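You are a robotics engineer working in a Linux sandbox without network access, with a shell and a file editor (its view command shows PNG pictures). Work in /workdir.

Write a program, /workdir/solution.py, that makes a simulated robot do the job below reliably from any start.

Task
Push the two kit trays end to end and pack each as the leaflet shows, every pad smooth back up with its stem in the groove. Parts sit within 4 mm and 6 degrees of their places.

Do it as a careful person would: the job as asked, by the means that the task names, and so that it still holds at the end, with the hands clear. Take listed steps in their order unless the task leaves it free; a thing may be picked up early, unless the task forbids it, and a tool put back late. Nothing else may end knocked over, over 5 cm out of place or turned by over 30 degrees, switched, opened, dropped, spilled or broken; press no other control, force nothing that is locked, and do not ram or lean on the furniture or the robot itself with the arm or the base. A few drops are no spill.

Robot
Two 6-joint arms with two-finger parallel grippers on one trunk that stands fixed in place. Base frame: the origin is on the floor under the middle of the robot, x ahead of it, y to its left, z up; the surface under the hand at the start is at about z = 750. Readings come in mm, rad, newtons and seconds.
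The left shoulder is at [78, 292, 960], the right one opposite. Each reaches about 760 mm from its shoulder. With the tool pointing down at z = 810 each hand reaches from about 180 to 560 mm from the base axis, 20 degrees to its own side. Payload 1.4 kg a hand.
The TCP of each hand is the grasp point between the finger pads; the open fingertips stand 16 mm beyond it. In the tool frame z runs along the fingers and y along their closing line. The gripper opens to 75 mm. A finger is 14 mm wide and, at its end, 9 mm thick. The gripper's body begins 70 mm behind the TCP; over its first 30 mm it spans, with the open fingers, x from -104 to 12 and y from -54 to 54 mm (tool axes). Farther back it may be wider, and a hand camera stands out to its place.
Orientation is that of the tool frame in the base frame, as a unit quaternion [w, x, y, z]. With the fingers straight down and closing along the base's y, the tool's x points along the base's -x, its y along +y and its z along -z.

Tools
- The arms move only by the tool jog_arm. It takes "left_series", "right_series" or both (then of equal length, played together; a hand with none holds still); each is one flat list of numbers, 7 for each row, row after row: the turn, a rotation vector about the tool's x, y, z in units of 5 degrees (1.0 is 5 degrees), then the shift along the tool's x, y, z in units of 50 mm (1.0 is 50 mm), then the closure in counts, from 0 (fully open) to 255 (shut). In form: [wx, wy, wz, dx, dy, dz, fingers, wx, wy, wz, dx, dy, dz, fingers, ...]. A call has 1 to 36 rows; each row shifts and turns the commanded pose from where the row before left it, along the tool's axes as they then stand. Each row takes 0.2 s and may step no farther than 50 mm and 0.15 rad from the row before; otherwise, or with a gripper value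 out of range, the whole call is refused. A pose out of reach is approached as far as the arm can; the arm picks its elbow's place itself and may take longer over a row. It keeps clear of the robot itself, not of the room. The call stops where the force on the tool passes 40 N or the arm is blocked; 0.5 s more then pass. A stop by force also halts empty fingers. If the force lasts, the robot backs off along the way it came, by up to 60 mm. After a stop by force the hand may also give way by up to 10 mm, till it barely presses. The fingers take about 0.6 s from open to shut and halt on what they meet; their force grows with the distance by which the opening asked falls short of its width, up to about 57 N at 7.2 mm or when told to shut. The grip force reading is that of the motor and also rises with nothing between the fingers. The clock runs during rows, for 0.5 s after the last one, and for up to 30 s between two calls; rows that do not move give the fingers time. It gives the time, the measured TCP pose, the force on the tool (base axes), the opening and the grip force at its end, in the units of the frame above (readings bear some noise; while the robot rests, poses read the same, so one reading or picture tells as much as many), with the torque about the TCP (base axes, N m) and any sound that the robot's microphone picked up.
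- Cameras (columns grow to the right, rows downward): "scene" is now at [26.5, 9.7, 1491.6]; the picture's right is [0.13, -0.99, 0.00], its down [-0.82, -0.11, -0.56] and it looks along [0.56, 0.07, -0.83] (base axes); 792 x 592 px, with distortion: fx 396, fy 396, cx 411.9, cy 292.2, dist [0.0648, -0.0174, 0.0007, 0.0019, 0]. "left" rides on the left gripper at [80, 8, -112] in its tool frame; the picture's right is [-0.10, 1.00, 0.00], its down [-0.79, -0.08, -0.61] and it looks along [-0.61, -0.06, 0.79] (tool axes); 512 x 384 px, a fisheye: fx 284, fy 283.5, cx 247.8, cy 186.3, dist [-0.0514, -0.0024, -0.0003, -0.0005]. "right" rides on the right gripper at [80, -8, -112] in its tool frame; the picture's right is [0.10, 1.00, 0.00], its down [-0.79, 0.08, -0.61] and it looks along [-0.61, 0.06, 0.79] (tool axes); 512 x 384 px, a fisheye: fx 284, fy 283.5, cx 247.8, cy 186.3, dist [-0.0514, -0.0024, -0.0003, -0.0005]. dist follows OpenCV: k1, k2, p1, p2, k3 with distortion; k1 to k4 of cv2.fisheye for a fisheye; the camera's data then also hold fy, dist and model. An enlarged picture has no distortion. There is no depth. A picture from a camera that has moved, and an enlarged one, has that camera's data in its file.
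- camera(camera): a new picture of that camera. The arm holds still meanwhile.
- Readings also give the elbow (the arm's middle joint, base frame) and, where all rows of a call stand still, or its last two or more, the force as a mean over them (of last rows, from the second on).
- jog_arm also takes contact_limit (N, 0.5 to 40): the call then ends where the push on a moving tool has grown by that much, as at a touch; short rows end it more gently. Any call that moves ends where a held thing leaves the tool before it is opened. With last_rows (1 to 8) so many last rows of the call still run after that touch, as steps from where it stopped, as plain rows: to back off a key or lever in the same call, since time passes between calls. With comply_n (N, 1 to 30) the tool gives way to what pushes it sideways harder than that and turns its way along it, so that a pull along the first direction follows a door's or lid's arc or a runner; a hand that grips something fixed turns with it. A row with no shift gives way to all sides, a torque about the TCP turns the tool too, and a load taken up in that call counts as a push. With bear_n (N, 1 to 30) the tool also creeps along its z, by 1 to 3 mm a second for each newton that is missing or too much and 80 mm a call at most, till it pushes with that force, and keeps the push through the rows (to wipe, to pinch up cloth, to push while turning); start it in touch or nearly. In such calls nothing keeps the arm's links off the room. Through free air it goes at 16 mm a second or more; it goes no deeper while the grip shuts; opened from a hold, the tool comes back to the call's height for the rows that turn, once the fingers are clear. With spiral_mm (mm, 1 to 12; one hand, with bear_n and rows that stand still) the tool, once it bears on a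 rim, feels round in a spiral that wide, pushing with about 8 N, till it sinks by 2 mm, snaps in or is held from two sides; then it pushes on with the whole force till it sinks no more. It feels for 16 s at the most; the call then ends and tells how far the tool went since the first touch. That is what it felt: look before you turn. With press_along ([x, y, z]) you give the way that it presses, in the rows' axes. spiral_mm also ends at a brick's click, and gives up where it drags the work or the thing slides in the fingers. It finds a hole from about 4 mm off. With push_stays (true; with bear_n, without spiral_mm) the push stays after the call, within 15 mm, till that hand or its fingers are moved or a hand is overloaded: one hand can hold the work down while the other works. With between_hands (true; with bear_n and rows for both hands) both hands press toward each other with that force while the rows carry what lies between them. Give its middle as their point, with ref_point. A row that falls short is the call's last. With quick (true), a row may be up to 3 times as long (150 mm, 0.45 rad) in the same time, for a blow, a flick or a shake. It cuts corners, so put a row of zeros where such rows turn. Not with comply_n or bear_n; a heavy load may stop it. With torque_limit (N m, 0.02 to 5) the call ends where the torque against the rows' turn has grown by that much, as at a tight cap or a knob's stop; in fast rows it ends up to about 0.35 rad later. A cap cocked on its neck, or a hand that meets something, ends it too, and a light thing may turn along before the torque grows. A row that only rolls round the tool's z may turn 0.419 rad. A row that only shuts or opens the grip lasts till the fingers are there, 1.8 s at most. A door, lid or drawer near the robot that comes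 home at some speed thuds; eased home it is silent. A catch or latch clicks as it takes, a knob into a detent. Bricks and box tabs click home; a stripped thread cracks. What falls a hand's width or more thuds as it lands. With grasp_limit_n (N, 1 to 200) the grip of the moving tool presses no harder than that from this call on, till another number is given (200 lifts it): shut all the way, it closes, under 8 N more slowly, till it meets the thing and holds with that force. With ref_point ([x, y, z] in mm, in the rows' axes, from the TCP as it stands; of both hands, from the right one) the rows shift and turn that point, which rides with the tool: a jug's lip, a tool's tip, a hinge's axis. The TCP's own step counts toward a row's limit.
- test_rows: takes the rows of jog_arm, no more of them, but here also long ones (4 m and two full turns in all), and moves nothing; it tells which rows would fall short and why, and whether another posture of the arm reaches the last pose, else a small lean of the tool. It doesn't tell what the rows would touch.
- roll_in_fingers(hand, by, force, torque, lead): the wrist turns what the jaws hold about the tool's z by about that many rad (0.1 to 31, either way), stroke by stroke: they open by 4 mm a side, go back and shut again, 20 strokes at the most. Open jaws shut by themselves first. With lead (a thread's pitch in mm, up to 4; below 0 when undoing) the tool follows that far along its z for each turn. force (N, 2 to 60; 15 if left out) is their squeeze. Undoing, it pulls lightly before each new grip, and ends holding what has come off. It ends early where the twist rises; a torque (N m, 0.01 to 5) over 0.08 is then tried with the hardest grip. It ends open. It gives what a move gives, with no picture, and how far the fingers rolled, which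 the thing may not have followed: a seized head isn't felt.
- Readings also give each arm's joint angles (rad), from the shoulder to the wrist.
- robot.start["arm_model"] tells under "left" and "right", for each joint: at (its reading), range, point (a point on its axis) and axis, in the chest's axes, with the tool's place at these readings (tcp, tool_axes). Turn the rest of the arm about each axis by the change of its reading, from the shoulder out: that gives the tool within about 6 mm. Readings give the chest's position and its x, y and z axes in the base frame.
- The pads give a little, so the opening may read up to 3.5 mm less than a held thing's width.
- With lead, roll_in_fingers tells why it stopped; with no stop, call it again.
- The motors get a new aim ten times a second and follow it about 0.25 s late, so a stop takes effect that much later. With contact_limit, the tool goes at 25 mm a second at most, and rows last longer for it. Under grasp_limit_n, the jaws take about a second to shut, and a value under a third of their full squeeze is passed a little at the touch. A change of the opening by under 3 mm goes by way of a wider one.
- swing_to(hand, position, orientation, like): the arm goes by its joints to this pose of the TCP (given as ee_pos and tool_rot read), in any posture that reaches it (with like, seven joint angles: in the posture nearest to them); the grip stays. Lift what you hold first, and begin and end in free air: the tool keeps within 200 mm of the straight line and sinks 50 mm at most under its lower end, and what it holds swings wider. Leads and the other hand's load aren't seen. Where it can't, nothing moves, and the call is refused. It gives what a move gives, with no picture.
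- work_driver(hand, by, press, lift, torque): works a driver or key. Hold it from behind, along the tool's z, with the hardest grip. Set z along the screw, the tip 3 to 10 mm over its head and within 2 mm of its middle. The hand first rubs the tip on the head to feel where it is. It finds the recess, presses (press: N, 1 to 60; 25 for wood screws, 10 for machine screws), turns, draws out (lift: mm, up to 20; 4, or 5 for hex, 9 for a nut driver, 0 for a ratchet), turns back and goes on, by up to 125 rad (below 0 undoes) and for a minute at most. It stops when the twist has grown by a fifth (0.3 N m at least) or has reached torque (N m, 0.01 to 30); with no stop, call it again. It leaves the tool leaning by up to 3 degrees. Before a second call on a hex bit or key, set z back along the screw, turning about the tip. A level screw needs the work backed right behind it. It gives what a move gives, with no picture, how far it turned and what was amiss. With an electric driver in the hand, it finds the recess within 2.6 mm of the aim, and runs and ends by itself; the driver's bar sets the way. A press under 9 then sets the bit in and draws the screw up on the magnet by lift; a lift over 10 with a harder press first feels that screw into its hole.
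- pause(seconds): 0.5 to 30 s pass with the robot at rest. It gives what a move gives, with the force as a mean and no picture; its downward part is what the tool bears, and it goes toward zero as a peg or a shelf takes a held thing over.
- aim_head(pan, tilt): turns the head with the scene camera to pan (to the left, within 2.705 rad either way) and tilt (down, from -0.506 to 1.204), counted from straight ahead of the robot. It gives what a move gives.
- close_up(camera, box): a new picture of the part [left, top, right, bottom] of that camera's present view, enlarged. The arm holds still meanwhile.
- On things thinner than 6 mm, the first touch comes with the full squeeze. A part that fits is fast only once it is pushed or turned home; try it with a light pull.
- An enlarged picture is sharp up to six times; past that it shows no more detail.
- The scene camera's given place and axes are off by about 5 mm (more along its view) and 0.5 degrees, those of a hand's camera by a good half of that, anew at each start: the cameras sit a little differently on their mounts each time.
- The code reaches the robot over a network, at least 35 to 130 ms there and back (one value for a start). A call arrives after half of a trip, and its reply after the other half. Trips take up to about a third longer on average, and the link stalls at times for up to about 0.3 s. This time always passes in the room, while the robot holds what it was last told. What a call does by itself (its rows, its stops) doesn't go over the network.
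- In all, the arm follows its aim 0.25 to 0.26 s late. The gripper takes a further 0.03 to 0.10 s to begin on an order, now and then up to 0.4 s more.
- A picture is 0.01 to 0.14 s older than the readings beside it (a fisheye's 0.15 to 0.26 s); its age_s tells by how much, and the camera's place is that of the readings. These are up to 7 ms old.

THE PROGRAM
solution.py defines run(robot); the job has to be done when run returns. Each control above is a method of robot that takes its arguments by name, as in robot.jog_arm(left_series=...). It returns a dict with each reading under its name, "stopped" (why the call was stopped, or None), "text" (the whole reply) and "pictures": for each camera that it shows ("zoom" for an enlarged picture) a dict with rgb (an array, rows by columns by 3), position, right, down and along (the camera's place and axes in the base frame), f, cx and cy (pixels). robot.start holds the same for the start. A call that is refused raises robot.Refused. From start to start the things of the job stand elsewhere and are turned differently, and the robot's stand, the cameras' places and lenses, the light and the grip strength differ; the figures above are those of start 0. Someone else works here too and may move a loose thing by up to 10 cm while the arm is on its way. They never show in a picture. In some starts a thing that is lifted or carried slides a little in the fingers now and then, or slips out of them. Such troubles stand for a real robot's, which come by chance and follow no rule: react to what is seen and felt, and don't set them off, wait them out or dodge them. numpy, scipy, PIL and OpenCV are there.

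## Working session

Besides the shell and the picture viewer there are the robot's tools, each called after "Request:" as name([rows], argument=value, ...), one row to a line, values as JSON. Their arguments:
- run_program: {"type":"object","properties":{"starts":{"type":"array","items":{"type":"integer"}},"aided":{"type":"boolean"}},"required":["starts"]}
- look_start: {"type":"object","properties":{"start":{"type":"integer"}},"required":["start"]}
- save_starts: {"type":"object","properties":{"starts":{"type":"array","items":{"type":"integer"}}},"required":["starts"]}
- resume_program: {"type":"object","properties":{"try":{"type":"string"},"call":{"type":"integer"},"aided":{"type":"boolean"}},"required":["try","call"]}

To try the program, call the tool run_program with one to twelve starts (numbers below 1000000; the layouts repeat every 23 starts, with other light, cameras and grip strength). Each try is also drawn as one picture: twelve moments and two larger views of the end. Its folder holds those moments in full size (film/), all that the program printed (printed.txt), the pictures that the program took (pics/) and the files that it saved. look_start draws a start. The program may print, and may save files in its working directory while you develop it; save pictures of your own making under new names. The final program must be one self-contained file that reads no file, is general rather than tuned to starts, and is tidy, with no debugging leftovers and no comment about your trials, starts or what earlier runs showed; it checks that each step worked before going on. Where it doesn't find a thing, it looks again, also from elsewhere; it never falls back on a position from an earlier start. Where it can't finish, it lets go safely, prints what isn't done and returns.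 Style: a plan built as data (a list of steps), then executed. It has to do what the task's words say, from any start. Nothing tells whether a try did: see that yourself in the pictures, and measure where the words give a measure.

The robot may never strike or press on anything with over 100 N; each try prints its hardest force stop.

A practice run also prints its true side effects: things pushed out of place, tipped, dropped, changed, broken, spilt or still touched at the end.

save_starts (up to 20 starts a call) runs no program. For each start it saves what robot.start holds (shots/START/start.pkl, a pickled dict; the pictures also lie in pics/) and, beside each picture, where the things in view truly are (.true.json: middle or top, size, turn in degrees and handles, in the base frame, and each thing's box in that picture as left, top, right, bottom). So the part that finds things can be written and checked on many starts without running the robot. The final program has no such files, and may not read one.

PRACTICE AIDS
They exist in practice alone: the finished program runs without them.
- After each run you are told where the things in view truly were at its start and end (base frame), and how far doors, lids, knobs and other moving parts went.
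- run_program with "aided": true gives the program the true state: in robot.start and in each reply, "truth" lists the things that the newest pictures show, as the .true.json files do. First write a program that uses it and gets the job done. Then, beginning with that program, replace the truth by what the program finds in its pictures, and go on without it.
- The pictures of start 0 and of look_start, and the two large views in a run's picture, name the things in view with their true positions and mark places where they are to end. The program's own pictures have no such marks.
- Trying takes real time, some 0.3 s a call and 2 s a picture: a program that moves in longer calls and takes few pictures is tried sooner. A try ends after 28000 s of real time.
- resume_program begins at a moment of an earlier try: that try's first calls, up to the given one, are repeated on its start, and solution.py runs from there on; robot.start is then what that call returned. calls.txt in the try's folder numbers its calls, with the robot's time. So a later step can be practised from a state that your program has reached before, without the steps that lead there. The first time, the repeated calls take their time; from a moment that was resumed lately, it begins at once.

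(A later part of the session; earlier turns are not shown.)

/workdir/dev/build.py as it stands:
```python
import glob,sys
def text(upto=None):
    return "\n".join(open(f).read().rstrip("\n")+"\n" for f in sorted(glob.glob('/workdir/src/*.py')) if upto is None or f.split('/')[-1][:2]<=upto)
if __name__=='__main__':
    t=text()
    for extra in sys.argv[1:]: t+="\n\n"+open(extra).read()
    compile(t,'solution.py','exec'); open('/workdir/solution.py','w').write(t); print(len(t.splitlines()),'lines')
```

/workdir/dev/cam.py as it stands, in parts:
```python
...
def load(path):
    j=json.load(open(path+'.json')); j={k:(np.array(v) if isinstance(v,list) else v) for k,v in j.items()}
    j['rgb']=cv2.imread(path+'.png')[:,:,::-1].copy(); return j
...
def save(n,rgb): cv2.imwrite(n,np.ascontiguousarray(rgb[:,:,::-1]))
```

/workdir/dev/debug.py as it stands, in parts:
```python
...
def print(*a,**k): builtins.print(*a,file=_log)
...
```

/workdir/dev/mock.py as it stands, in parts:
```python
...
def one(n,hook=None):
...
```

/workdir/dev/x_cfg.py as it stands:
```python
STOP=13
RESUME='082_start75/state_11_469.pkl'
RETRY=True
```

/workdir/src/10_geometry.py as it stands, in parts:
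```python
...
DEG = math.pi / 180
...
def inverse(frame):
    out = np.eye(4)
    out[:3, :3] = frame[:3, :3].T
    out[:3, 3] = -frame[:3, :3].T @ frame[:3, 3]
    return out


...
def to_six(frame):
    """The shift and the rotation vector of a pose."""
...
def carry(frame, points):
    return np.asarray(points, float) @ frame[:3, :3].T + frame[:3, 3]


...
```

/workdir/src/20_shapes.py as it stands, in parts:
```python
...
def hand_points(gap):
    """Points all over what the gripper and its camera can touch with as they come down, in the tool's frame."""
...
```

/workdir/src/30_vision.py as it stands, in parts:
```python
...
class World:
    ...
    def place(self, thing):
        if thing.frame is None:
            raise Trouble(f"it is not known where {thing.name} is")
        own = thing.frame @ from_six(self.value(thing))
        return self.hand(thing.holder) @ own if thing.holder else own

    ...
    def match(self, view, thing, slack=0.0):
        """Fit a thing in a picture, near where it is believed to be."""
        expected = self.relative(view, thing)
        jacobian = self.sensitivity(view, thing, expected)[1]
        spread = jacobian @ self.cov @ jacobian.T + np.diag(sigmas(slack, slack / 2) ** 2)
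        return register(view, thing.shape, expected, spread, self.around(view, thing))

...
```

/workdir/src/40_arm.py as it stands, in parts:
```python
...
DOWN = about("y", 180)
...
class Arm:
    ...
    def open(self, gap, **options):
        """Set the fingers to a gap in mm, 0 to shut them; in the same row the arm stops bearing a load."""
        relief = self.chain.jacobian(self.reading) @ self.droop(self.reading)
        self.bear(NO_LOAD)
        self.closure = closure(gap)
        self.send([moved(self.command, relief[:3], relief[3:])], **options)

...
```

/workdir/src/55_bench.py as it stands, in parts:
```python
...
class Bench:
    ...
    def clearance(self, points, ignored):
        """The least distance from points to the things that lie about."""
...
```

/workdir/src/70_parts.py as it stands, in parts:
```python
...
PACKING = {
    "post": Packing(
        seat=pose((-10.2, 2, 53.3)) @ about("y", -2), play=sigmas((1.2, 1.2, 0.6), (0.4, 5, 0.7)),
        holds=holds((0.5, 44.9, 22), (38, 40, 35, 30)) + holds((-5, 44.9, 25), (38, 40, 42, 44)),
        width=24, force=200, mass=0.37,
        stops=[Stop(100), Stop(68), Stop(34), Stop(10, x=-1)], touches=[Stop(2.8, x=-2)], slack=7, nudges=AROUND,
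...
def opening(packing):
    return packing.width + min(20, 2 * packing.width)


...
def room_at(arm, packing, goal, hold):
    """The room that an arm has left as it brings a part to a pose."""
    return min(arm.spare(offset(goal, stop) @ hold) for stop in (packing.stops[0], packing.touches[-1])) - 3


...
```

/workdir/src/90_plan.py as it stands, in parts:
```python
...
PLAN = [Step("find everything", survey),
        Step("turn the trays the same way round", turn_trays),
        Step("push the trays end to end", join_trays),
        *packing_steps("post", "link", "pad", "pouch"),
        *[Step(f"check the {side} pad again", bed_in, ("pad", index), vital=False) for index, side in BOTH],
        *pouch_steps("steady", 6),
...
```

```bash
cd /workdir; grep -l "held thing left" runs/*/printed.txt | wc -l; grep -H "held thing left" runs/0[5-8]*/printed.txt | grep -i post | cut -c1-150 | sed 's/printed.txt//' | head -40
```

```text
3
runs/084_start111/:pack a post into the left tray: the left arm was stopped (stopped in row 8 (left hand): the held thing left the tool; th
runs/084_start111/:pack a post into the left tray: the left arm was stopped (stopped in row 9 (left hand): the held thing left the tool; th
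```

```bash
cd /workdir; ls runs | wc -l; ls runs | sed 's/_.*//' | sort | uniq -c | tail -22 | tr '\n' ' '; echo; grep -iE "slipped|left the tool|not found" runs/*/printed.txt | sed 's/\/printed.txt//' | cut -c1-140 | tail -50
```

```text
210
     12 063       1 064       1 065       1 066       1 067       1 068       1 069       1 070       1 071      12 072       1 073       1 074       1 075       1 076      12 077      12 078      12 079       6 080      12 081      12 082       1 083      12 084 
runs/035_start14:  STOPPED stopped in row 16 (left hand): the held thing left the tool; the commanded pose is now the measured one
runs/035_start14:<run_path>.Trouble: the left arm was stopped (stopped in row 16 (left hand): the held thing left the tool; the commanded po
runs/037_start14:  STOPPED stopped in row 4 (left hand): the held thing left the tool; the commanded pose is now the measured one
runs/037_start14:TROUBLE the left arm was stopped (stopped in row 4 (left hand): the held thing left the tool; the commanded pose is now the
runs/038_start6:find everything: pouch 2 was not found
runs/038_start6:find everything: cable 2 was not found
runs/038_start6:find everything: cable 2 was not found
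runs/038_start6:find everything: cable 2 was not found
runs/071_start22:CRASH Trouble('link 1 was not found')
runs/084_start111:pack a post into the left tray: the left arm was stopped (stopped in row 8 (left hand): the held thing left the tool; the 
runs/084_start111:pack a post into the left tray: the left arm was stopped (stopped in row 9 (left hand): the held thing left the tool; the 
runs/084_start111:pack a post into the left tray: post 1 was not found
runs/084_start111:pack a post into the left tray: post 1 was not found
runs/084_start111:pack a post into the left tray: post 1 was not found
```

```bash
cd /workdir; ls runs/082_start75 | head; grep -rilE "left the t" runs/0[5-8]*/ --include=*.txt --include=*.log 2>/dev/null | head -40; sed -n 1,30p dev/sum.py; grep -n "pack a post" runs/084_start100/printed.txt | head -3; sed -n 140,165p runs/084_start110/calls.txt | tr '\n' ';'
```

```text
calls.txt
end_L.jpg
end_R.jpg
film
film.png
log.txt
moves.txt
pics
printed.txt
solution.py
runs/059_start10/log.txt
runs/059_start18/log.txt
runs/059_start3/log.txt
runs/059_start6/log.txt
runs/063_start11/log.txt
runs/063_start19/log.txt
runs/063_start21/log.txt
runs/063_start22/log.txt
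runs/072_start25/log.txt
runs/072_start26/log.txt
runs/077_start41/log.txt
runs/077_start42/log.txt
runs/079_start53/log.txt
runs/081_start73/log.txt
runs/082_start85/log.txt
runs/084_start111/printed.txt
import sys,glob,re,numpy as np,collections,math
G={'post':(-2,2.3,55),'link':(44.7,-40.5,82),'pad':(3.7,-27.8,99),'pouch':(-27.3,-76.7,84.5),'cable':(16,88,77)}
def fmt(k,l):
    c=np.subtract([float(x) for x in re.search(r'\[([^\]]*)\]',l).group(1).split()],G[k]); y=(float(re.search(r'yaw (\S+)',l).group(1))+45)%90-45
    z=[float(x) for x in re.search(r'z \[([^\]]*)\]',l).group(1).split()]; e=z[1]-z[0]
    bad=np.linalg.norm(c)>3.5 or abs(y)>5 or {'post':e>99,'link':e>22,'pad':e>14,'pouch':not 39<e<49,'cable':not 27<e<39}[k]
    return (k[:3]+' %.0f,%.0f,%.0f y%.0f e%.0f'%(*c,y,e)).replace('-0,','0,').replace('-0 ','0 '),bad
full=len(sys.argv)>2
for f in sorted(glob.glob(f'/workdir/runs/{sys.argv[1]}*/log.txt'),key=lambda f:int(re.findall(r'start(\d+)',f)[0])):
    L=open(f).read().splitlines(); out=[]; n=0
    for l in L:
        w=l.split()
        if len(w)>2 and w[0]=='TRUE':
            k=next(k for k in G if k in w[1:3]); s,b=fmt(k,l); n+=1
            if b or full: out.append(s)
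    calls=[(int(l.split()[1]),int(l.split(' call ')[1].split()[0])) for l in L if re.match(r'== \d',l)]
    long=[f'{a[0]}:{b[1]-a[1]}' for a,b in zip(calls,calls[1:]) if b[1]-a[1]>85]
    T=collections.Counter(); st=0
    for l in L:
        if re.match(r'== \d',l): st=l.split()[1]
        m=re.match(r'(?:pack|ste|str|check|push the|turn|find)[^:]*: (.*)',l)
        if m: T[f'{st} '+re.sub(r'the (left|right) (arm|hand) ','',m.group(1))[:48]]+=1
    print(re.findall(r'start(\d+)',f)[0],f'n{n}','|'.join(out),'long',*long); 
    if T: print('    ','; '.join(k+(f' x{v}' if v>1 else '') for k,v in T.items()))
140 185.8 s jog_arm;141 187.0 s jog_arm;142 187.1 s close_up;143 188.2 s jog_arm;144 188.2 s close_up;145 190.3 s jog_arm;146 190.4 s close_up;147 192.1 s jog_arm;148 192.2 s camera;149 193.7 s jog_arm;150 195.1 s jog_arm;151 196.2 s jog_arm;152 196.3 s close_up;153 196.4 s camera;154 197.5 s jog_arm;155 197.6 s close_up;156 197.7 s camera;157 199.5 s jog_arm;158 199.6 s close_up;159 205.5 s jog_arm;160 205.6 s close_up;161 210.5 s jog_arm;162 210.6 s camera;163 212.1 s jog_arm;164 213.4 s jog_arm;165 214.4 s jog_arm;
```

```bash
cd /workdir; grep -E "^pack.*left the t|^pack.*slipped" runs/0[5-8]*/log.txt | sed 's/\/log.txt//; s/the commanded.*//; s/the \(left\|right\) arm was stopped//; s/runs\///' | cut -c1-140; sed -n 1,5p runs/079_start53/moves.txt | cut -c1-200
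```

```text
059_start18:pack a post into the left tray:  (stopped in row 2 (left hand): the held thing left the tool; 
059_start18:pack a cable into the left tray:  (stopped in row 11 (right hand): the held thing left the tool; 
059_start3:pack a cable into the left tray:  (stopped in row 4 (right hand): the held thing left the tool; 
063_start11:pack a cable into the right tray:  (stopped in row 4 (right hand): the held thing left the tool; 
063_start19:pack a cable into the left tray:  (stopped in row 4 (left hand): the held thing left the tool; 
063_start22:pack a link into the left tray:  (stopped in row 10 (left hand): the held thing left the tool; 
072_start26:pack a post into the left tray:  (stopped in row 11 (left hand): the held thing left the tool; 
077_start41:pack a cable into the left tray:  (stopped in row 1 (left hand): the held thing left the tool; 
077_start42:pack a post into the left tray:  (stopped in row 10 (left hand): the held thing left the tool; 
079_start53:pack a link into the right tray:  (stopped in row 5 (right hand): the held thing left the tool; 
079_start53:pack a pouch into the right tray:  (stopped in row 4 (right hand): the held thing left the tool; 
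081_start73:pack a cable into the left tray:  (stopped in row 9 (right hand): the held thing left the tool; 
082_start85:pack a post into the right tray:  (stopped in row 4 (right hand): the held thing left the tool; 
1 t4.0 r rows 17 q [-1.08, 0.02, 0.0, 1.72, 1.16, 1.52, -0.21] p [197.9, -559.5, 998.6] gap 75.0 F [0.0, 2.0, -0.6] 
2 t8.7 l rows 21 q [-1.08, 0.02, 0.0, 1.72, 1.16, 1.52, -0.2] p [198.7, 558.8, 998.9] gap 75.0 F [-0.7, -3.7, -1.3] 
12 t16.3 r rows 21 q [0.28, 0.57, 0.0, 1.14, 1.18, 1.57, 0.28] p [471.9, -169.2, 964.6] gap 75.0 F [-4.0, -2.0, -2.3] 
16 t21.9 r rows 22 q [-1.08, 0.01, 0.0, 1.71, 1.16, 1.54, -0.2] p [195.2, -561.7, 1003.7] gap 75.0 F [-1.6, 3.9, -3.3] 
33 t31.2 r rows 17 q [0.24, 0.06, 0.0, 1.65, 1.25, 1.64, 0.24] p [339.6, -233.2, 1004.9] gap 75.0 F [-3.2, -1.5, -2.0] 
```

```bash
cd /workdir; cat dev/py.py; python dev/py.py 082 | cut -c1-220; python dev/py.py 081 | cut -c1-220
```

```text
import sys,glob,re
for run in sys.argv[1:]:
  for d in sorted(glob.glob('/workdir/runs/%s_start*'%run)):
    L=open(d+'/log.txt').read().split('\n'); out={'l':[],'r':[]}; side=None
    for i,l in enumerate(L):
        if l.startswith('== ') and 'pouch' in l: side='l' if 'left' in l else 'r'
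        m=re.match(r'    (before|after) pouch true \[(.*?)\] belief err \[(.*?)\]',l)
        if m and side: out[side].append(m.group(1)[0]+'%.1f'%(float(m.group(2).split()[1])+76.7)+('(%s)'%m.group(3).split()[1] if m.group(1)=='before' else ''))
        m=re.match(r' GAUGE (\w) \S+,(\S+),\S+ p(\S+) y(\S+) l\S+ s\S+ ?(?:true \S+,(\S+),\S+ p(\S+) y(\S+))?',l)
        if m: out[m.group(1)].append(str(m.group(5)))
    print(d[-2:],'L',*out['l'],'| R',*out['r'])
74 L b2.2(-0.6) a2.2 2 2 2 2 2 | R b1.2(-1.4) a1.2 1 1 1 2 2 2 2 2 2 2
75 L b0.7(0.4) a0.7 -0 -0 -0 -0 -0 -0 -0 | R b-0.3(1.1) a-1.3 -1 -0 -0 -0 -0 -0 -0
76 L b0.2(-0.2) a0.2 0 0 -1 -1 -1 | R b1.2(-1.) a1.2 1 1 1 1
77 L b1.1(-0.1) a1.1 1 0 0 0 0 | R b-0.8(1.3) a0.2 0 0 0 0 0 0
78 L b1.5(-0.4) a0.6 1 1 1 1 1 1 | R b1.1(0.2) a1.1 1 1 1 1 2 2 2 2
79 L b1.1(-0.5) a-0.9 -1 0 0 0 0 | R b0.1(0.7) a0.1 0 0 1 1 1
81 L b1.7(0.4) a1.7 2 2 2 2 2 | R b0.7(0.1) a0.7 1 1 1 2 2 2
82 L b0.7(-0.) a0.7 1 1 1 1 1 -0 -0 -0 | R b-1.8(2.1) a-2.8 -3 -3 -2 -2 -2 -2
83 L b-0.8(0.6) a-0.8 -1 -2 -2 -2 -2 | R b0.2(1.) a0.2 0 0 0 0 0
84 L b1.2(-0.4) a-1.3 -1 -1 -1 -1 -1 -1 | R b2.1(-0.7) a2.1 2 2 3 3 3 3 3 3 3 3 3 3
85 L b0.7(-0.5) a0.7 1 1 -0 -0 -0 | R b0.7(0.2) a0.7 1 -0 -0 -0 -0 -0 -0
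86 L b0.5(0.8) a0.5 1 -1 -2 -2 -2 -2 | R b-0.4(0.7) a-0.4 -0 -0 -1 -1 -1
63 L b-1.3(0.9) a-1.3 -1 -1 -1 -1 -1 -1 -1 -1 -1 -1 | R b0.7(0.8) a-0.3 -0 -0 -0 -0 -0 -0
64 L b-1.3(0.3) a-2.3 -0 3 3 2 2 2 2 2 3 1 1 1 | R b1.7(-1.3) a-0.3 -0 1 1 1 1 1 1
65 L b-1.3(0.8) a-2.3 -3 -4 -2 -3 -3 | R b-0.3(1.) a-0.3 -0 -0 -0 -0 -0
66 L b-0.3(0.5) a-1.3 -1 1 1 -0 1 1 1 | R b1.2(-0.2) a1.2 1 1 1 1 1 1
67 L b-0.8(2.1) a-1.9 -1 -1 -1 -1 | R b-2.4(3.1) a-3.4 -3 -3 -2 -3 -3 -3
68 L b-1.3(0.6) a-1.3 -1 -1 -1 -1 -1 | R b-0.3(0.8) a-0.3 -0 -0 -0 -0 -0
69 L b-0.3(1.3) a-1.8 -2 -1 -1 -1 -1 | R b-0.3(0.4) a-0.3 -0 1 1 -0 -1 0 0 0
70 L b0.7(-0.3) a-1.3 -1 -0 -0 -0 -0 -0 -0 -0 -1 -1 -1 -1 -1 | R b1.7(-1.1) a1.7 2 2 2 1 1
71 L b-2.3(1.9) a-2.3 -3 -3 -2 -2 -2 | R b-2.3(2.8) a-4.3 -4 -4 -3 -3 -3 -3
72 L b0.0(0.1) a-3.0 -2 -2 -2 -2 -2 -3 -4 -4 -4 | R b1.1(-1.) a1.0 1 1 1 1 1
73 L b-0.3(-0.) a-0.3 -0 -0 -0 -1 -1 -1 | R b-0.3(0.6) a-1.3 -1 -0 -0 -0 -0
80 L | R
```

```bash
cd /workdir; grep -h GAUGE runs/082_start84/log.txt | head -20; python - <<'EOF'
import glob,re,numpy as np
for run in ('079','081','082'):
  E={'l':[],'r':[]}
  for f in glob.glob(f'runs/{run}_*/log.txt'):
    for l in open(f):
        m=re.match(r' GAUGE (\w) (\S+),(\S+),(\S+) p(\S+) y(\S+) l(\S+) s\S+ ?true (\S+),(\S+),(\S+) p(\S+) y(\S+)',l)
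        if m:
            g=[float(x) for x in m.groups()[1:]]
            E[m.group(1)].append((g[1],g[7],g[5],g[4],g[10]))
  for s in 'lr':
    e=np.array(E[s]); d=e[:,0]-e[:,1]
    print(run,s,len(e),'err mean %.2f sd %.2f max %.1f %.1f'%(d.mean(),d.std(),d.min(),d.max()),'slope',np.polyfit(e[:,0],e[:,1],1).round(2),'lean',np.corrcoef(e[:,2],d)[0,1].round(2))
EOF
```

```text
 GAUGE l 1,-2,-1 p21.2 y-3 l-1 s0.50 true 1,-1,0 p21 y-2 l1
 GAUGE l 0,-2,-0 p13.5 y-1 l-0 s0.51 true 0,-1,2 p13 y-1 l0
 GAUGE r 0,1,-0 p12.3 y-1 l-2 s0.48 true 1,2,2 p14 y0 l0
 GAUGE l 1,-2,-1 p21.1 y-1 l-1 s0.51 true 1,-1,0 p21 y0 l0
 GAUGE l 0,-1,-0 p14.0 y-0 l1 s0.51 true 0,-1,2 p13 y0 l0
 GAUGE r 0,1,-0 p14.1 y-1 l-1 s0.48 true 1,2,2 p15 y0 l0
 GAUGE l 0,-2,-0 p13.2 y-0 l-1 s0.50 true 0,-1,2 p13 y0 l0
 GAUGE r 1,1,-1 p23.2 y-1 l-1 s0.43 true 0,3,2 p25 y0 l0
 GAUGE r -0,1,1 p8.2 y-1 l-2 s0.48 true -1,3,2 p10 y0 l0
 GAUGE r -0,1,1 p8.8 y-1 l-2 s0.45 true -1,3,2 p12 y0 l0
 GAUGE r -1,2,2 p4.3 y-1 l-1 s0.48 true -2,3,2 p5 y0 l0
 GAUGE r -1,1,1 p5.3 y-1 l-2 s0.48 true -2,3,2 p6 y0 l0
 GAUGE r -1,1,2 p4.2 y-2 l-2 s0.47 true -2,3,2 p5 y-1 l0
 GAUGE r -1,1,1 p5.8 y-2 l-2 s0.47 true -1,3,2 p7 y-1 l0
 GAUGE r -1,2,1 p5.2 y-1 l-1 s0.48 true -2,3,2 p7 y-1 l0
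 GAUGE r 0,2,0 p11.7 y-1 l0 s0.45 true -1,3,2 p13 y0 l0
 GAUGE l 0,-2,-0 p13.5 y-0 l-1 s0.51 true 0,-1,2 p13 y0 l0
 GAUGE r 0,1,0 p11.8 y-1 l-1 s0.48 true -1,3,2 p13 y0 l0
079 l 60 err mean -0.73 sd 0.83 max -3.0 1.0 slope [1.05 0.8 ] lean 0.33
079 r 57 err mean -0.39 sd 0.64 max -2.0 1.0 slope [0.98 0.37] lean 0.22
081 l 81 err mean -0.95 sd 0.61 max -3.0 0.0 slope [0.93 0.83] lean 0.0
081 r 64 err mean -0.55 sd 0.64 max -2.0 2.0 slope [0.9  0.47] lean 0.29
082 l 68 err mean -0.91 sd 0.76 max -2.0 1.0 slope [0.93 0.85] lean 0.23
082 r 81 err mean -0.53 sd 0.69 max -2.0 1.0 slope [1.   0.53] lean 0.35
```

```bash
cd /workdir; grep -n "CREST\|POUCH" src/20_shapes.py | cut -c1-200; cat dev/ev.py; ls runs/084_start103/pics | tail -30 | grep png | tr '\n' ' '
```

```text
94:CREST = [(-28.2, 1, 0), (-23, 1.5, -1.4), (-19.5, 0.8, -2.7), (-14.7, 2.1, -0.9), (-9.3, 2.8, -0.4), (-4.7, 1, -2.2),
97:CREST_HEIGHT = 28.2
98:POUCH = Shape([sheet([(x, y) for x, *ys in pair for y in ys], (CREST_HEIGHT, CREST_HEIGHT + 0.2))
99:               for pair in zip(CREST, CREST[1:])],
"""lines: start then 12 groups x y z yaw in the order post link pad pouch cable tray (twice)"""
import sys,numpy as np
G={'post':(-2,2.3,55),'link':(44.7,-40.5,82),'pad':(3.7,-27.8,99),'pouch':(-27.3,-76.7,84.5),'cable':(16,88,77)}
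K=['post','link','pad','pouch','cable','tray']*2
for l in sys.stdin:
    v=l.replace(',',' ').split()
    if not v: continue
    a=np.array(v[1:],float).reshape(12,4); T=sorted([a[5],a[11]],key=lambda t:t[1]); out=[]; worst=(0,''); wy=0
    def loc(t,p):
        h=np.radians(t[3]+90); d=p[:2]-t[:2]; return np.array([d[0]*np.cos(h)+d[1]*np.sin(h),-d[0]*np.sin(h)+d[1]*np.cos(h),p[2]-750])
    for k,p in zip(K,a):
        if k=='tray': continue
        e,t=min(((loc(t,p)-G[k],t) for t in T),key=lambda e:np.linalg.norm(e[0])); y=(p[3]-t[3]+45)%90-45
        worst=max(worst,(round(np.linalg.norm(e),1),k)); wy=max(wy,abs(y))
        if np.linalg.norm(e)>3.2 or abs(y)>3: out.append(f'{k} {e.round(1).tolist()} y{y:.0f}')
    print(v[0],'row',loc(T[0],T[1])[:2].round(1),'dyaw',T[1][3]-T[0][3],'worst',worst,'yaw',wy,*out)
722_left.png 723_zoom.png 727_right.png 728_zoom.png 730_right.png 731_zoom.png 733_zoom.png 735_left.png 736_zoom.png 738_left.png 739_zoom.png 742_right.png 743_zoom.png 745_right.png 746_zoom.png 
```

```bash
cd /workdir; cat src/60_trays.py; sed -n 100,127p src/20_shapes.py
```

```text
# ---------------------------------------------------------------- pushing the trays

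PITCH = 236.2
GYRATION = 90.0
SLACK = 20.0
Row = collections.namedtuple("Row", "joint turning_x")
Spot = collections.namedtuple("Spot", "point way")
SIDES = [Spot(np.array([-73.5 * sign, y, 106]), np.array([sign, 0, 0])) for sign in (1, -1) for y in (-85, 0, 85)]
ENDS = [Spot(np.array([0, -117.5 * sign, 106]), np.array([0, sign, 0])) for sign in (1, -1)]
INNER_SIDES = [Spot(np.array([x, y, 106]), np.array([np.sign(x), 0, 0]))
               for x, y in ((-63, 49), (-32, 5), (-63, -86), (64, 89), (11.5, 12), (64, -92))]
INNER_ENDS = [Spot(np.array([0, 105 * sign, 106]), np.array([0, sign, 0])) for sign in (1, -1)]
WEDGE = pose((-3.2, 0, 0)) @ about("y", -25) @ DOWN
WEDGE_HALF = 9.0


def shortfall(spot, now, goal):
    """How far a spot of a tray still has to go along its way."""
    return (carry(goal, spot.point) - carry(now, spot.point)) @ now[:3, :3] @ spot.way


def leverage(spot):
    return np.cross(spot.point, spot.way)[2] / GYRATION


def behind(spot, now, distance):
    """The pose of the shut fingers at some distance before a spot of a tray."""
    point = carry(now, spot.point - spot.way * (WEDGE_HALF + distance))
    return flat(*point, wrapped(4 * heading(now)) / 4) @ WEDGE


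def pusher(bench, tray, spot):
    """The arm that gets to a spot of a tray, if any; the nearer one is preferred."""
    now = bench.place(tray)
    start = behind(spot, now, 9)
    if bench.clearance(carry(start, np.vstack([hand_points(0), block((-7, 7), (-8, 8), (8, 16))])), tray) < 3:
        return None
    able = [arm for arm in bench.arms if min(arm.spare(start), arm.spare(raised(start, 32))) > 4]
    return min(able, key=lambda arm: arm is not bench.nearer_arm(now[:3, 3]), default=None)


def push(bench, tray, goal, spot):
    """Push one spot of a tray with the shut fingers, until it has come far enough."""
    arm = bench.use(pusher(bench, tray, spot))
    arm.closure = 255
    arm.move(arm.within_reach(raised(behind(spot, bench.place(tray), 9), 55)))
    bench.expect(arm, tray)
    start, way = behind(spot, bench.place(tray), 9), bench.place(tray)[:3, :3] @ spot.way
    arm.settle(raised(start, 28), 2)
    arm.settle(start, 2)
    extra = 0
    for _ in range(10):
        now = bench.place(tray)
        needed = min(shortfall(spot, now, goal), 70)
        if needed < 0.6:
            break
        free = difference(behind(spot, now, 0), arm.hand)[:3] @ way
        gone = difference(arm.hand, start)[:3] @ way
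        stroke = needed + max(free - 2, 0)
        arm.move(arm.within_reach(moved(start, way * (gone + stroke + extra))), pace=15, free=False)
        advance = difference(arm.hand, start)[:3] @ way - gone
        extra = np.clip(extra + min(0.8 * (stroke - advance) + (advance < 0.3), 3), 0, 14)
        slid = max(advance - free, 0) / (1 + leverage(spot) ** 2)
        bench.world.shift(tray, moved(now, way * slid, (0, 0, slid * leverage(spot) / GYRATION)),
                          sigmas((2 + slid / 10, 2 + slid / 10, 0), (0, 0, 1 + slid / 15)))
        bench.track(arm, tray)
    back = moved(arm.hand, -5 * way)
    arm.move(back, raised(back, 25), arm.within_reach(raised(back, 55)), pace=20)


def follow_trays(bench):
    """Packed parts go where their trays go."""
    for part, tray in bench.packed.items():
        bench.world.put(part, bench.place(tray) @ PACKING[part.kind.name].seat, sigmas(2, 3))


def locate_trays(bench):
    """See afresh where the trays are, as any touch can shift them."""
    for tray in bench.trays:
        bench.world.loosen(tray, sigmas((2.5, 2.5, 0), (0, 0, 0.7)))
    bench.locate(*bench.trays)
    follow_trays(bench)


def slide(bench, tray, goal, within):
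    """Push a tray to a pose, each time at the spot that helps most; goal gives that pose."""
    for pushes in range(14):
        locate_trays(bench)
        now, aim = bench.place(tray), goal()
        if max(shortfall(spot, now, aim) for spot in SIDES + ENDS) < within + 0.15 * pushes:
            return
        usual, spare = (SIDES + ENDS, []) if tray in bench.packed.values() else (SIDES + INNER_ENDS, INNER_SIDES)
        uses = [(weight * shortfall(spot, now, aim) / math.hypot(1, leverage(spot)), spot)
                for spots, weight in ((usual, 1), (spare, 0.7)) for spot in spots]
        uses.sort(key=lambda use: -use[0])
        spot = next((spot for use, spot in uses if use > 0.5 and pusher(bench, tray, spot)), None)
        if spot is None:
            break
        push(bench, tray, aim, spot)
    raise Trouble(f"{tray.name} does not come to its place")


def spin(bench, tray):
    """Turn a tray on the spot as far as the wrist goes, with the open fingers loose in its trough."""
    def in_trough(turn, flip):
        return start @ about("z", turn) @ flat(-10, -21.7, 100, flip) @ WEDGE

    def within_reach(flip):
        turns = np.linspace(0, -heading(start) - math.copysign(SLACK, heading(start)), 20)
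        return list(itertools.takewhile(
            lambda turn: min(arm.spare(raised(in_trough(turn, flip), height)) for height in (0, 32)) > 20, turns))

    start = bench.place(tray)
    arm = bench.use(bench.nearer_arm(start[:3, 3]))
    flip = max((0, 180), key=lambda each: len(within_reach(each)))
    if len(within_reach(flip)) < 2:
        raise Trouble(f"{tray.name} can't be turned where it stands")
    whole = within_reach(flip)[-1]
    arm.closure = closure(62)
    arm.move(arm.within_reach(raised(in_trough(0, flip), 65)))
    bench.expect(arm, tray)
    start = bench.place(tray)
    arm.settle(raised(in_trough(0, flip), 32), 2)
    arm.move(in_trough(0, flip), pace=15, free=False)
    turns = np.linspace(0, whole, math.ceil(abs(whole) / 35) + 1)
    for last, turn in zip(turns, turns[1:]):
        arm.move(in_trough((last + turn) / 2, flip), in_trough(turn, flip), pace=30)
        bench.world.shift(tray, start @ about("z", turn - math.copysign(SLACK, whole)), sigmas((6, 6, 0), (0, 0, 4)))
        bench.track(arm, tray)
    loose = in_trough(wrapped(heading(bench.place(tray)) - heading(start)), flip)
    arm.move(loose, raised(loose, 30), arm.within_reach(raised(loose, 65)), pace=20)


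def lay_out_row(bench):
    """Where the trays are to meet: in reach of both arms, and clear of the parts.

    A row that lies far to the right is slanted, for the left arm to get the pad there."""
    def span(*kinds):
        return np.concatenate([carry(bench.place(thing), thing.shape.points)[:, 1]
                               for kind in kinds for thing in bench.things[kind]])

    posts = max(bench.place(post)[0, 3] for post in bench.things["post"])
    x, y = bench.place(bench.trays[1])[:2, 3]
    middle = np.clip(np.clip(y - PITCH / 2, -10, 30), span("link", "cable").max() + PITCH + 20,
                     span("pad").min() - PITCH - 17)
    slant = np.clip((middle + 10) / 8, -4, 0)
    return Row(flat(np.clip(x, posts - 190, posts - 174 + 4 * slant), middle, TABLE, slant), posts - 190)


def turn_trays(bench):
    """Bring the grooves of both trays to the robot's side."""
    bench.locate(*bench.trays)
    bench.row = bench.row or lay_out_row(bench)
    for tray, other, outward in zip(bench.trays, bench.trays[::-1], (-1, 1)):
        for _ in range(4):
            now = bench.place(tray)
            if abs(heading(now)) < 25:
                break
            y = outward * max(outward * now[1, 3], outward * bench.place(other)[1, 3] + 268)
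            slide(bench, tray, lambda: flat(bench.row.turning_x, y, TABLE, heading(now)), 5)
            spin(bench, tray)
        else:
            raise Trouble(f"{tray.name} does not turn round")


def beside(bench, tray, gap=0.0):
    """Where a tray belongs, end to end with the other one."""
    index = bench.trays.index(tray)
    other = bench.place(bench.trays[1 - index])
    return flat(*other[:3, 3], heading(other)) @ pose((0, (PITCH + gap) * (2 * index - 1), 0))


def join_trays(bench):
    """Push one tray to its place in the row, then the other up to it."""
    bench.locate(*bench.trays)
    goals = [bench.row.joint @ pose((0, side * PITCH / 2, 0)) for side in (-1, 1)]
    first = 0 if bench.place(bench.trays[0])[1, 3] > goals[0][1, 3] else 1
    second = bench.trays[1 - first]
    slide(bench, bench.trays[first], lambda: goals[first], 6)
    if np.abs(difference(beside(bench, second), bench.place(second))[:2]).max() > 15:
        slide(bench, second, lambda: beside(bench, second, 10), 5)
    slide(bench, second, lambda: beside(bench, second), 1.4)


def parting(bench):
    """How far the trays are from standing end to end, in mm."""
    return max(np.linalg.norm((beside(bench, tray) - bench.place(tray))[:2, 3]) for tray in bench.trays)


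def keep_joined(bench, within):
    """Push the trays together again if they have come apart by so many mm."""
    bench.use(None)
    locate_trays(bench)
    if parting(bench) > within:
        join_trays(bench)
              "grey", step=1.0, rough=0.3, share=0.5, length=40, walls=[block((-33, 33), (-2.5, 2.5), (0, 29))])
LIMB = Shape([peg((0, 0), 42, -30, 290)[::4]], "any")
CAMERA = Shape([block((10, 95), (-16, 16), (-125, -88))], "any")
FINGER = [(16, 6.2, -5.1, 0.4, 3.0), (12, 6.5, -9.3, 0.5, 3.5), (0, 7, -17, 0, 5.2), (-12, 7.3, -27, 0.5, 7.0),
          (-25, 7.5, -39.5, 1.4, 12.1), (-38, 7.5, -54, 2.9, 17.5), (-50, 7.5, -78, 4, 22.5), (-64, 8, -100, 4, 25)]


@functools.lru_cache(None)
def hand_shape(gap):
    """The gripper in the tool's frame; FINGER gives z, both edges' x, and the inner and outer y."""
    levels = [np.array([(front, inner, z), (front, outer, z), (back, inner, z), (back, 0.8 * outer, z)])
              + (0, gap / 2, 0) for z, front, back, inner, outer in FINGER]
    pieces = [np.vstack(pair) * (1, side, 1) for pair in zip(levels, levels[1:]) for side in (1, -1)]
    body = [block((-104, 10), (-50, 50), (-85, -64)), peg((-44, 0), 36, -250, -85)[::4]]
    walls = [np.vstack(pieces[first:last:2]) for first, last in ((0, 6), (1, 6), (6, 14), (7, 14))]
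    return Shape(pieces + body, "dark", share=0.7, length=150, drawn=10, walls=walls + body)


def hand_points(gap):
    """Points all over what the gripper and its camera can touch with as they come down, in the tool's frame."""
    def filled(*spans):
        return block(*(np.linspace(low, high, int(abs(high - low) / 9) + 2) for low, high in spans))

    fingers = [filled((back, 7), (side * gap / 2, side * (gap / 2 + thick)), zs) for side in (1, -1)
               for zs, back, thick in (((3, -8), -33, 8.5), ((-8, -16), -34, 14.5), ((-16, -32), -53, 16.5),
                                       ((-32, -50), -75, 22.5), ((-50, -70), -100, 27))]
    return np.vstack(fingers + [filled((-104, 12), (-54, 54), (-70, -75)), filled((68, 92), (-20, 20), (-100, -150)),
                                filled((12, 66), (-12, 12), (-100, -105))])
```

```bash
cd /workdir; cat dev/mock.py | cut -c1-220; cat dev/go.sh; ls dev | tr '\n' ' '
```

```text
"""kinematic mock: perfect vision, ideal joints"""
from S import *
import sys,traceback
G=globals()
def things_of(n):
    out=[]
    for f in glob.glob(f'/workdir/shots/{n}/pics/*.true.json'):
        for t in json.load(open(f))['things']:
            if not any(u['name']==t['name'] and u['centre']==t['centre'] for u in out): out.append(t)
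    return out
MID={'tray':(0,0,51),'post':(7.5,0,1),'link':(0,0,8),'pad':(-11,0,4),'pouch':(0,0,15),'cable':(3.5,1.7,8.5)}
NAME={'tray':'kit tray','post':'kit post','link':'kit link arm','pad':'kit charging pad','pouch':'kit screw pouch','cable':'kit cable bundle'}
def frame(kind,t):
    h=t['yaw']+(90 if kind in('tray','link','pad') else 0)
    f=flat(*t['centre'],h)@pose(-np.array(MID[kind],float)); f[2,3]=KINDS[kind].heights[0]; return f
class Robot:
    class Refused(Exception): pass
    def __init__(s,n): s.start=pickle.load(open(f'/workdir/shots/{n}/start.pkl','rb')); s.T=things_of(n); s.rows=0; s.calls=0; s.low=[]
    def aim_head(s,**k): pass
    def camera(s,camera): return s.start
LOG=[]
def send(self,commands,**o):
    r=self.robot; r.rows+=len(commands)+1; r.calls+=1
    for c in commands:
        sp=self.chain.posture(c)[1]
        if sp<-3: LOG.append(f'path short {self.side} {sp:.0f} at {c[:3,3].round()}'); break
    self.command=self.reading=commands[-1]; self.angles=self.chain.posture(self.reading)[0]
    self.gap=75*(1-self.closure/255)
    if 'grasp_limit_n' in o: self.gap=WIDTH[0]-.5 if WIDTH[0]!=0 else 5
    elif self.closure>254 and any(t.holder is self and t.kind for t in self.world.things): self.gap=WIDTH[0]-.5
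WIDTH=[0]
Arm.send=send; Arm.droop=lambda s,r:np.zeros(6); Friction.lead=lambda s,w:np.zeros(6); Friction.learn=lambda *a:None; Friction.way=lambda s,l:np.zeros(6)
Sight.look=lambda s,arm,*things:[True]*len(things)
def find(s,things,*a,**k):
    kind=things[0].kind
    for th,t in zip(things,[t for t in s.robot.T if t['name']==NAME[kind.name]]): s.world.put(th,frame(kind.name,t),kind.spread)
    return [t for t in things if t.frame is None]
Sight.find=find
_pick=pick_up; _push=push
def pick_up(bench,part,grip,*a):
    WIDTH[0]=PACKING[part.kind.name].width
    LOG.append(f'{part.kind.name}:{grip.arm.side[0]}{grip.room:.0f}/{-to_six(grip.hold@inverse(DOWN)@about("z",0))[4]/DEG:.0f}'); return _pick(bench,part,grip,*a)
def push(*a):
    LOG.append('p'); return _push(*a)
_gp=gauge_pouch; _n=[0]
def gauge_pouch(*a):
    WIDTH[0]=6; p=_gp(*a); _n[0]+=1; return p if _n[0]%2 else 13
import S; S.gauge_pouch=gauge_pouch; S.pick_up=pick_up; S.push=push
def one(n,hook=None):
    LOG.clear(); r=Robot(n); b=Bench(r)
    for i,st in enumerate(PLAN):
        if hook: hook(b,i)
        try: st.action(b,*st.arguments)
        except AttributeError: LOG.append('skip'); continue
        except Trouble as e:
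            tb=traceback.extract_tb(sys.exc_info()[2]); LOG.append(f'\n   FAIL {st.what}: {e} @'+'>'.join(f'{f.name}:{f.lineno}' for f in tb[1:-1])+'\n')
            if i<3: break
            for t in b.world.things[:]:
                if t.holder and t.kind: b.world.drop(t); b.packed[t]=b.trays[st.arguments[-1]]
            b.use(None)
    print(n,'calls',r.calls,'rows',r.rows,' '.join(LOG),flush=True); return b
if __name__=='__main__':
    for n in (map(int,sys.argv[1:]) if sys.argv[1:] else range(23)): one(n)
#!/bin/bash
# usage: go.sh STOP [RUN/state_file] [extra python]
cd /workdir; { echo "STOP=$1"; [ -n "$2" ] && echo "RESUME='$2'"; echo "$3"; } > dev/x_cfg.py; python dev/build.py dev/debug.py dev/x_cfg.py
S.py acc.py base.py build.py bundle.py bundle2.py c_ori.py cab4.pkl cal8.pkl cal8.py cam.py cloud.npy debug.py ed.py ev.py eyes.pkl eyes2.pkl f_cab.py f_cab2.py f_cab3.py f_cab4.py f_fing.py f_fing2.py f_fing3.py f_link.py f_link2.py f_post.py fing.pkl fit0.py fit1.py fuse.py go.sh hist.py hy.py kerr.py kin.py lay.py lb.py le.py leaf.py leaf2.py leaf3.py leaf4.py leaf5.py leaf6.py lg.sh lib0.py m_reach.py m_why.py m_why2.py mock.py mvs.py ori.pkl p_cem.py p_fit.py padrel.pkl pb.py ph.py ph2.py places.py planviews.py post.pkl pp.py pq.py pt.sh pv2.py pv3.py pvw.py px.sh py.py rc.py rc2.py reach.py reach2.py reach3.py reach4.py rel.py rh.py rj.py rows.py rows2.py rw.py shp.py slices.py st.sh sum.py t1.pkl t1.py t2.py t3.py t4.py t_fall.py t_fric.py t_load.py t_search.py topcmp.py tours.txt trk.py tv.py v15.pkl views0.pkl views1.pkl x_body.py x_cab.py x_cfg.py x_fall.py x_force.py x_fric.py x_lash.py x_link.py x_look.py x_mend.py x_open.py x_pouch.py x_pouch2.py x_pouch3.py x_pouch4.py x_pouch5.py x_pre.py x_probe.py x_probe2.py x_probe3.py x_push.py x_survey.py x_tamp.py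 
```

```bash
cd /workdir; cut -c1-150 runs/084_start102/printed.txt; wc -l runs/084_start102/calls.txt; ls runs/084_start102/pics | grep png | awk -F_ '$1>=640' | tr '\n' ' ' | sed 's/.png//g' | cut -c1-1800; grep -h "get round cable" runs/0[67-8]*/log.txt -c | tr '\n' ' '; grep -l "get round cable" runs/0[7-8]*/log.txt | tr '\n' ' '
```

```text
pack a cable into the right tray: the fingers do not get round cable 2
pack a cable into the right tray: the fingers do not get round cable 2
pack a cable into the right tray: the fingers do not get round cable 2
pack a cable into the right tray: the fingers do not get round cable 2
1059 runs/084_start102/calls.txt
1002_left 1003_zoom 1005_left 1006_zoom 1015_left 1016_zoom 1018_left 1019_zoom 1022_right 1023_zoom 1025_right 1026_zoom 1037_right 1038_zoom 1040_right 1041_zoom 1048_right 1049_zoom 1051_right 1052_zoom 1064_right 1065_zoom 1067_right 1068_zoom 1075_right 1076_zoom 1078_right 1079_zoom 1089_right 1090_zoom 1092_right 1093_zoom 1100_right 1101_zoom 1103_right 1104_zoom 1106_zoom 1108_left 1109_zoom 1111_left 1112_zoom 1115_right 1116_zoom 1118_right 1119_zoom 643_left 644_zoom 646_left 647_zoom 654_left 655_zoom 660_left 661_zoom 662_zoom 664_zoom 666_zoom 668_zoom 697_zoom 698_zoom 699_zoom 701_zoom 703_zoom 733_zoom 734_zoom 735_zoom 737_zoom 739_zoom 768_zoom 769_zoom 770_zoom 772_zoom 774_zoom 804_zoom 805_zoom 806_zoom 808_zoom 810_zoom 817_right 818_zoom 824_right 825_zoom 838_right 839_zoom 857_right 858_zoom 862_right 863_zoom 871_right 872_zoom 873_zoom 881_right 882_zoom 883_zoom 892_right 893_zoom 894_zoom 897_left 898_zoom 900_left 901_zoom 904_right 905_zoom 907_right 908_zoom 914_right 915_zoom 917_right 918_zoom 920_zoom 921_zoom 922_zoom 925_left 931_zoom 933_zoom 935_zoom 937_zoom 939_zoom 941_zoom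 942_zoom 945_right 949_zoom 951_zoom 953_zoom 955_zoom 957_zoom 959_zoom 961_right 965_zoom 967_zoom 969_zoom 971_zoom 973_zoom 975_zoom 977_zoom 979_zoom 981_zoom 983_zoom 987_left 988_zoom 990_left 991_zoom 
0 0 0 0 0 0 0 0 0 0 0 0 0 0 0 0 0 0 0 0 0 0 0 0 0 0 0 0 0 0 0 0 0 0 0 0 0 0 0 0 0 0 0 0 0 0 0 0 0 0 0 0 0 0 0 0 0 0 0 0 0 0 0 0 0 0 0 0 0 0 0 0 0 0 0 0 0 0 0 0 0 0 0 0 0 0 0 0 0 0 0 0 0 0 0 0 0 0 0 0 0 0 0 0 0 
```

```bash
cd /workdir/dev; (python mock.py 0 & python mock.py 10 & python mock.py 16; wait) 2>&1 | cut -c1-300; nproc
```

```text
10 calls 292 rows 2545 p p p p p post:l23/38 post:r21/38 link:r4/31 link:r49/12 pad:l47/30 pad:l19/35 pouch:r9/20 pouch:r16/15 skip skip cable:r18/20 cable:l21/35 cable:r6/20 skip skip skip skip skip skip
16 calls 292 rows 2534 p p p p p post:l23/38 post:r21/38 link:r10/31 link:r51/12 pad:l64/30 pad:l18/35 pouch:r9/20 pouch:r16/10 skip skip cable:r21/20 cable:l21/35 cable:r13/25 skip skip skip skip skip skip
0 calls 305 rows 2640 p p p p p p p post:l17/38 post:l6/40 link:r7/27 link:r37/12 pad:l32/30 pad:l15/30 pouch:r16/20 pouch:r15/20 skip skip cable:r17/15 cable:l17/35 cable:r6/20 skip skip skip skip skip skip
2
```

```bash
cd /workdir; python - <<'EOF'
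from PIL import Image, ImageDraw
d='runs/084_start102/pics/'
names=['660_left','661_zoom','662_zoom','664_zoom','666_zoom','668_zoom','697_zoom','698_zoom','699_zoom','703_zoom','810_zoom','817_right']
W,H=480,360
im=Image.new('RGB',(W*4,H*3))
for i,n in enumerate(names):
    p=Image.open(d+n+'.png').convert('RGB'); p.thumbnail((W,H))
    ImageDraw.Draw(p).text((3,3),n,fill=(255,0,0))
    im.paste(p,((i%4)*W,(i//4)*H))
im.save('/tmp/m.png')
EOF
python - <<'EOF'
import json,numpy as np
for n in ['666','668','701','703','737','739','772','774','808','810']:
    j=json.load(open(f'/workdir/runs/084_start102/pics/{n}_zoom.json'))
    print(n,np.round(j['position']),np.round(j['along'],2))
EOF
```

```text
666 [ 504. -183.  932.] [ 0.12 -0.89 -0.45]
668 [ 504. -208.  872.] [ 0.12 -0.89 -0.45]
701 [ 502. -182.  930.] [ 0.13 -0.88 -0.45]
703 [ 507. -209.  871.] [ 0.12 -0.89 -0.44]
737 [ 503. -183.  928.] [ 0.13 -0.89 -0.44]
739 [ 506. -209.  872.] [ 0.14 -0.89 -0.44]
772 [ 492. -184.  928.] [ 0.16 -0.88 -0.44]
774 [ 495. -208.  871.] [ 0.16 -0.88 -0.44]
808 [ 500. -197.  942.] [ 0.14 -0.85 -0.52]
810 [ 507. -218.  883.] [ 0.13 -0.84 -0.52]
```

View /tmp/m.png

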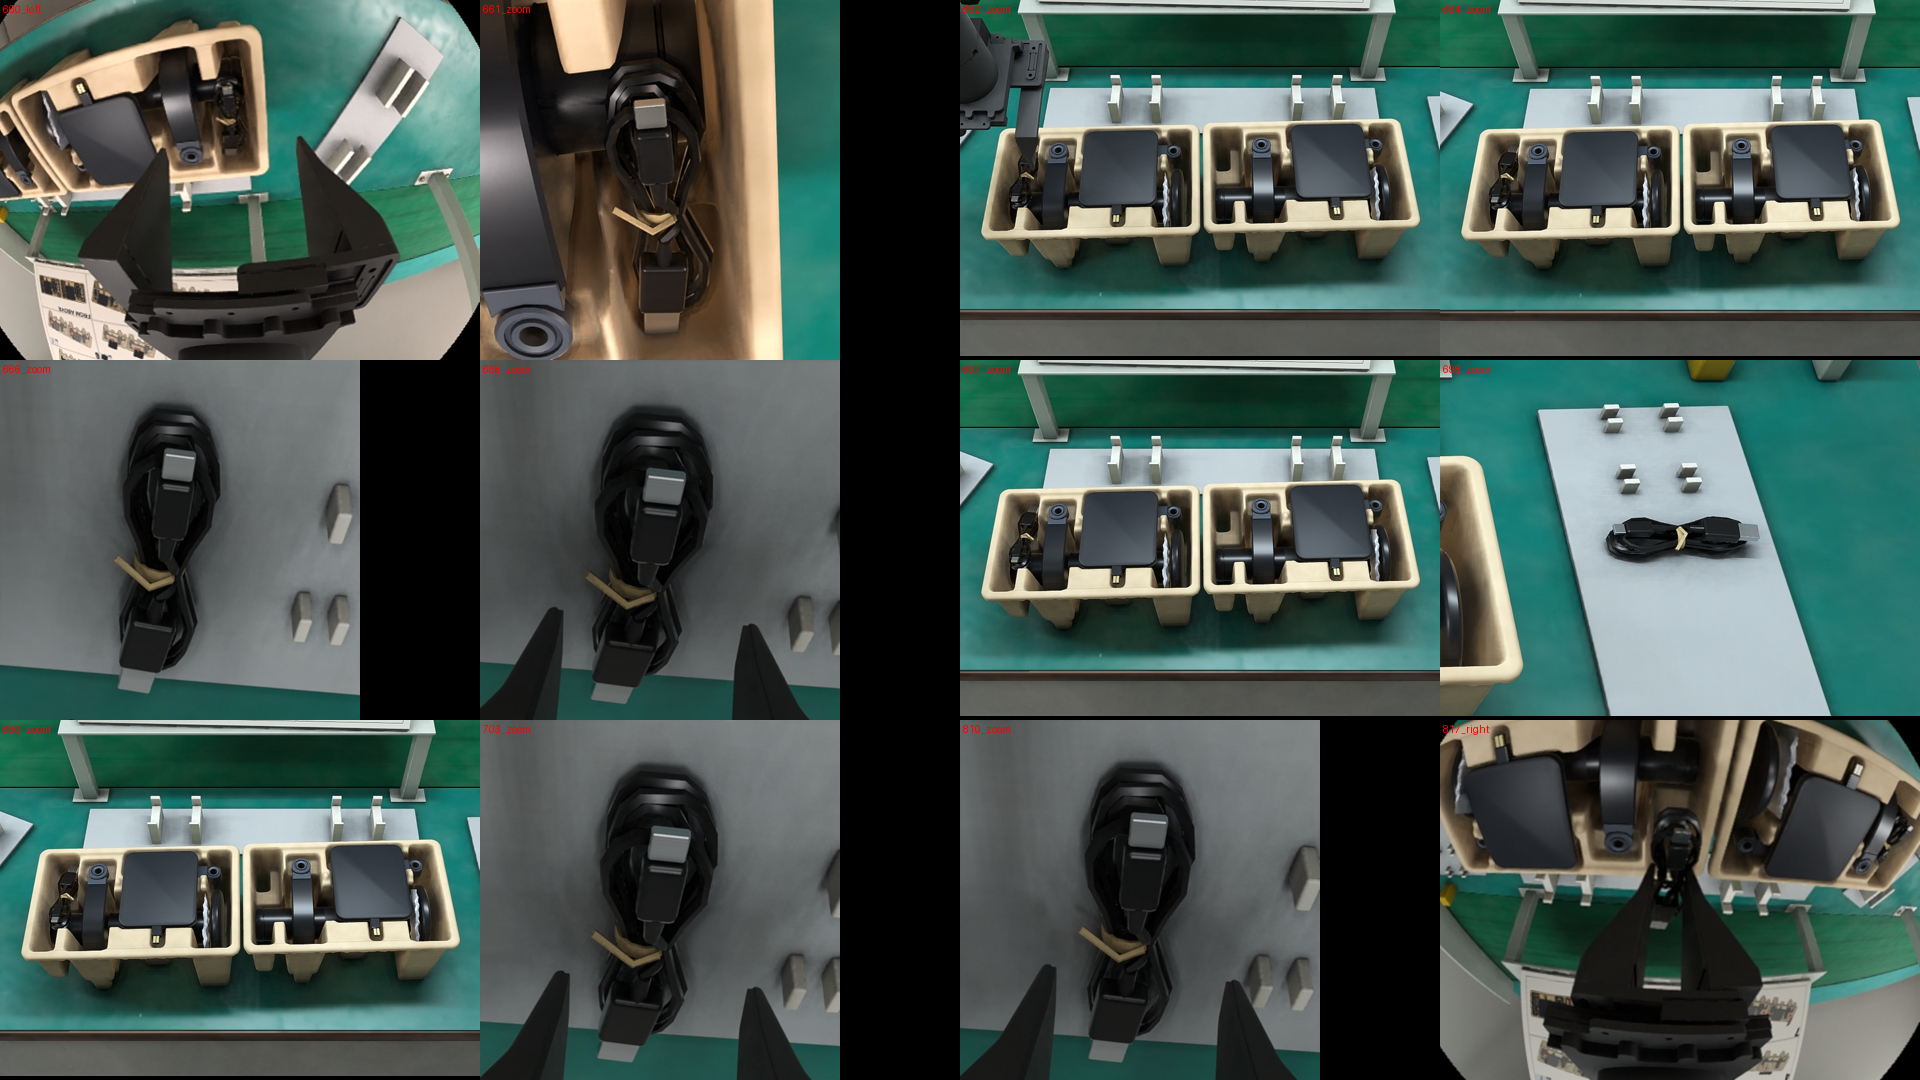

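```bash
cd /workdir/dev; cat > m_cab.py <<'EOF'
import mock,S,sys
from S import *
def hook(b,i):
    st=PLAN[i]
    if st.what=='pack a cable into the right tray':
        pk=PACKING['cable']; part=[p for p in b.things['cable'] if p not in b.packed][0]; src=b.place(part); goal=b.place(b.trays[0])@pk.seat
        pts=hand_points(opening(pk)); arm=b.right
        print('cable',src[:3,3].round(),'tray',b.place(b.trays[0])[:3,3].round())
        for h in pk.holds:
            cam=carry(src@h,(80,-8,-112))
            print('  tilt %.0f there %.0f rest %s clear %.1f cam'%(-to_six(h@inverse(DOWN))[4]/DEG,room_at(arm,pk,goal,h),[round(room_at(arm,pk,b.place(t)@pk.rest,h)) for t in b.trays],b.clearance(carry(src@h,pts),part)),cam.round())
for n in sys.argv[1:]: mock.one(int(n),hook)
EOF
python m_cab.py 10 0 2>&1 | cut -c1-150; python - <<'EOF'
import json,numpy as np
EOF
```

```text
cable [ 516. -342.  756.] tray [438. -88. 750.]
  tilt 20 there 6 rest [87, -50] clear 8.2 cam [ 503. -227.  854.]
  tilt 25 there 23 rest [107, -35] clear -2.7 cam [ 502. -219.  844.]
  tilt 15 there -15 rest [68, -65] clear 16.6 cam [ 503. -235.  863.]
  tilt 30 there 40 rest [127, -20] clear -2.2 cam [ 502. -212.  833.]
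  tilt 10 there -28 rest [50, -80] clear 25.9 cam [ 504. -245.  872.]
  tilt 35 there 57 rest [122, -5] clear -2.1 cam [ 502. -206.  821.]
  tilt 5 there -44 rest [31, -94] clear 36.8 cam [ 504. -255.  880.]
  tilt -0 there -59 rest [9, -108] clear 49.2 cam [ 505. -266.  886.]
10 calls 292 rows 2545 p p p p p post:l23/38 post:r21/38 link:r4/31 link:r49/12 pad:l47/30 pad:l19/35 pouch:r9/20 pouch:r16/15 skip skip cable:r18/20 
cable [ 523. -335.  756.] tray [422. -88. 750.]
  tilt 20 there 17 rest [100, -43] clear 2.9 cam [ 503. -221.  854.]
  tilt 25 there 33 rest [119, -29] clear -2.7 cam [ 503. -213.  844.]
  tilt 15 there 0 rest [81, -57] clear 11.5 cam [ 504. -229.  863.]
  tilt 30 there 50 rest [112, -14] clear -2.2 cam [ 502. -206.  833.]
  tilt 10 there -27 rest [63, -71] clear 20.8 cam [ 505. -239.  872.]
  tilt 35 there 67 rest [106, 0] clear -2.0 cam [ 501. -200.  821.]
  tilt 5 there -38 rest [45, -85] clear 29.6 cam [ 506. -249.  880.]
  tilt -0 there -48 rest [26, -99] clear 42.9 cam [ 508. -260.  886.]
0 calls 305 rows 2640 p p p p p p p post:l17/38 post:l6/40 link:r7/27 link:r37/12 pad:l32/30 pad:l15/30 pouch:r16/20 pouch:r15/20 skip skip cable:r17/
```

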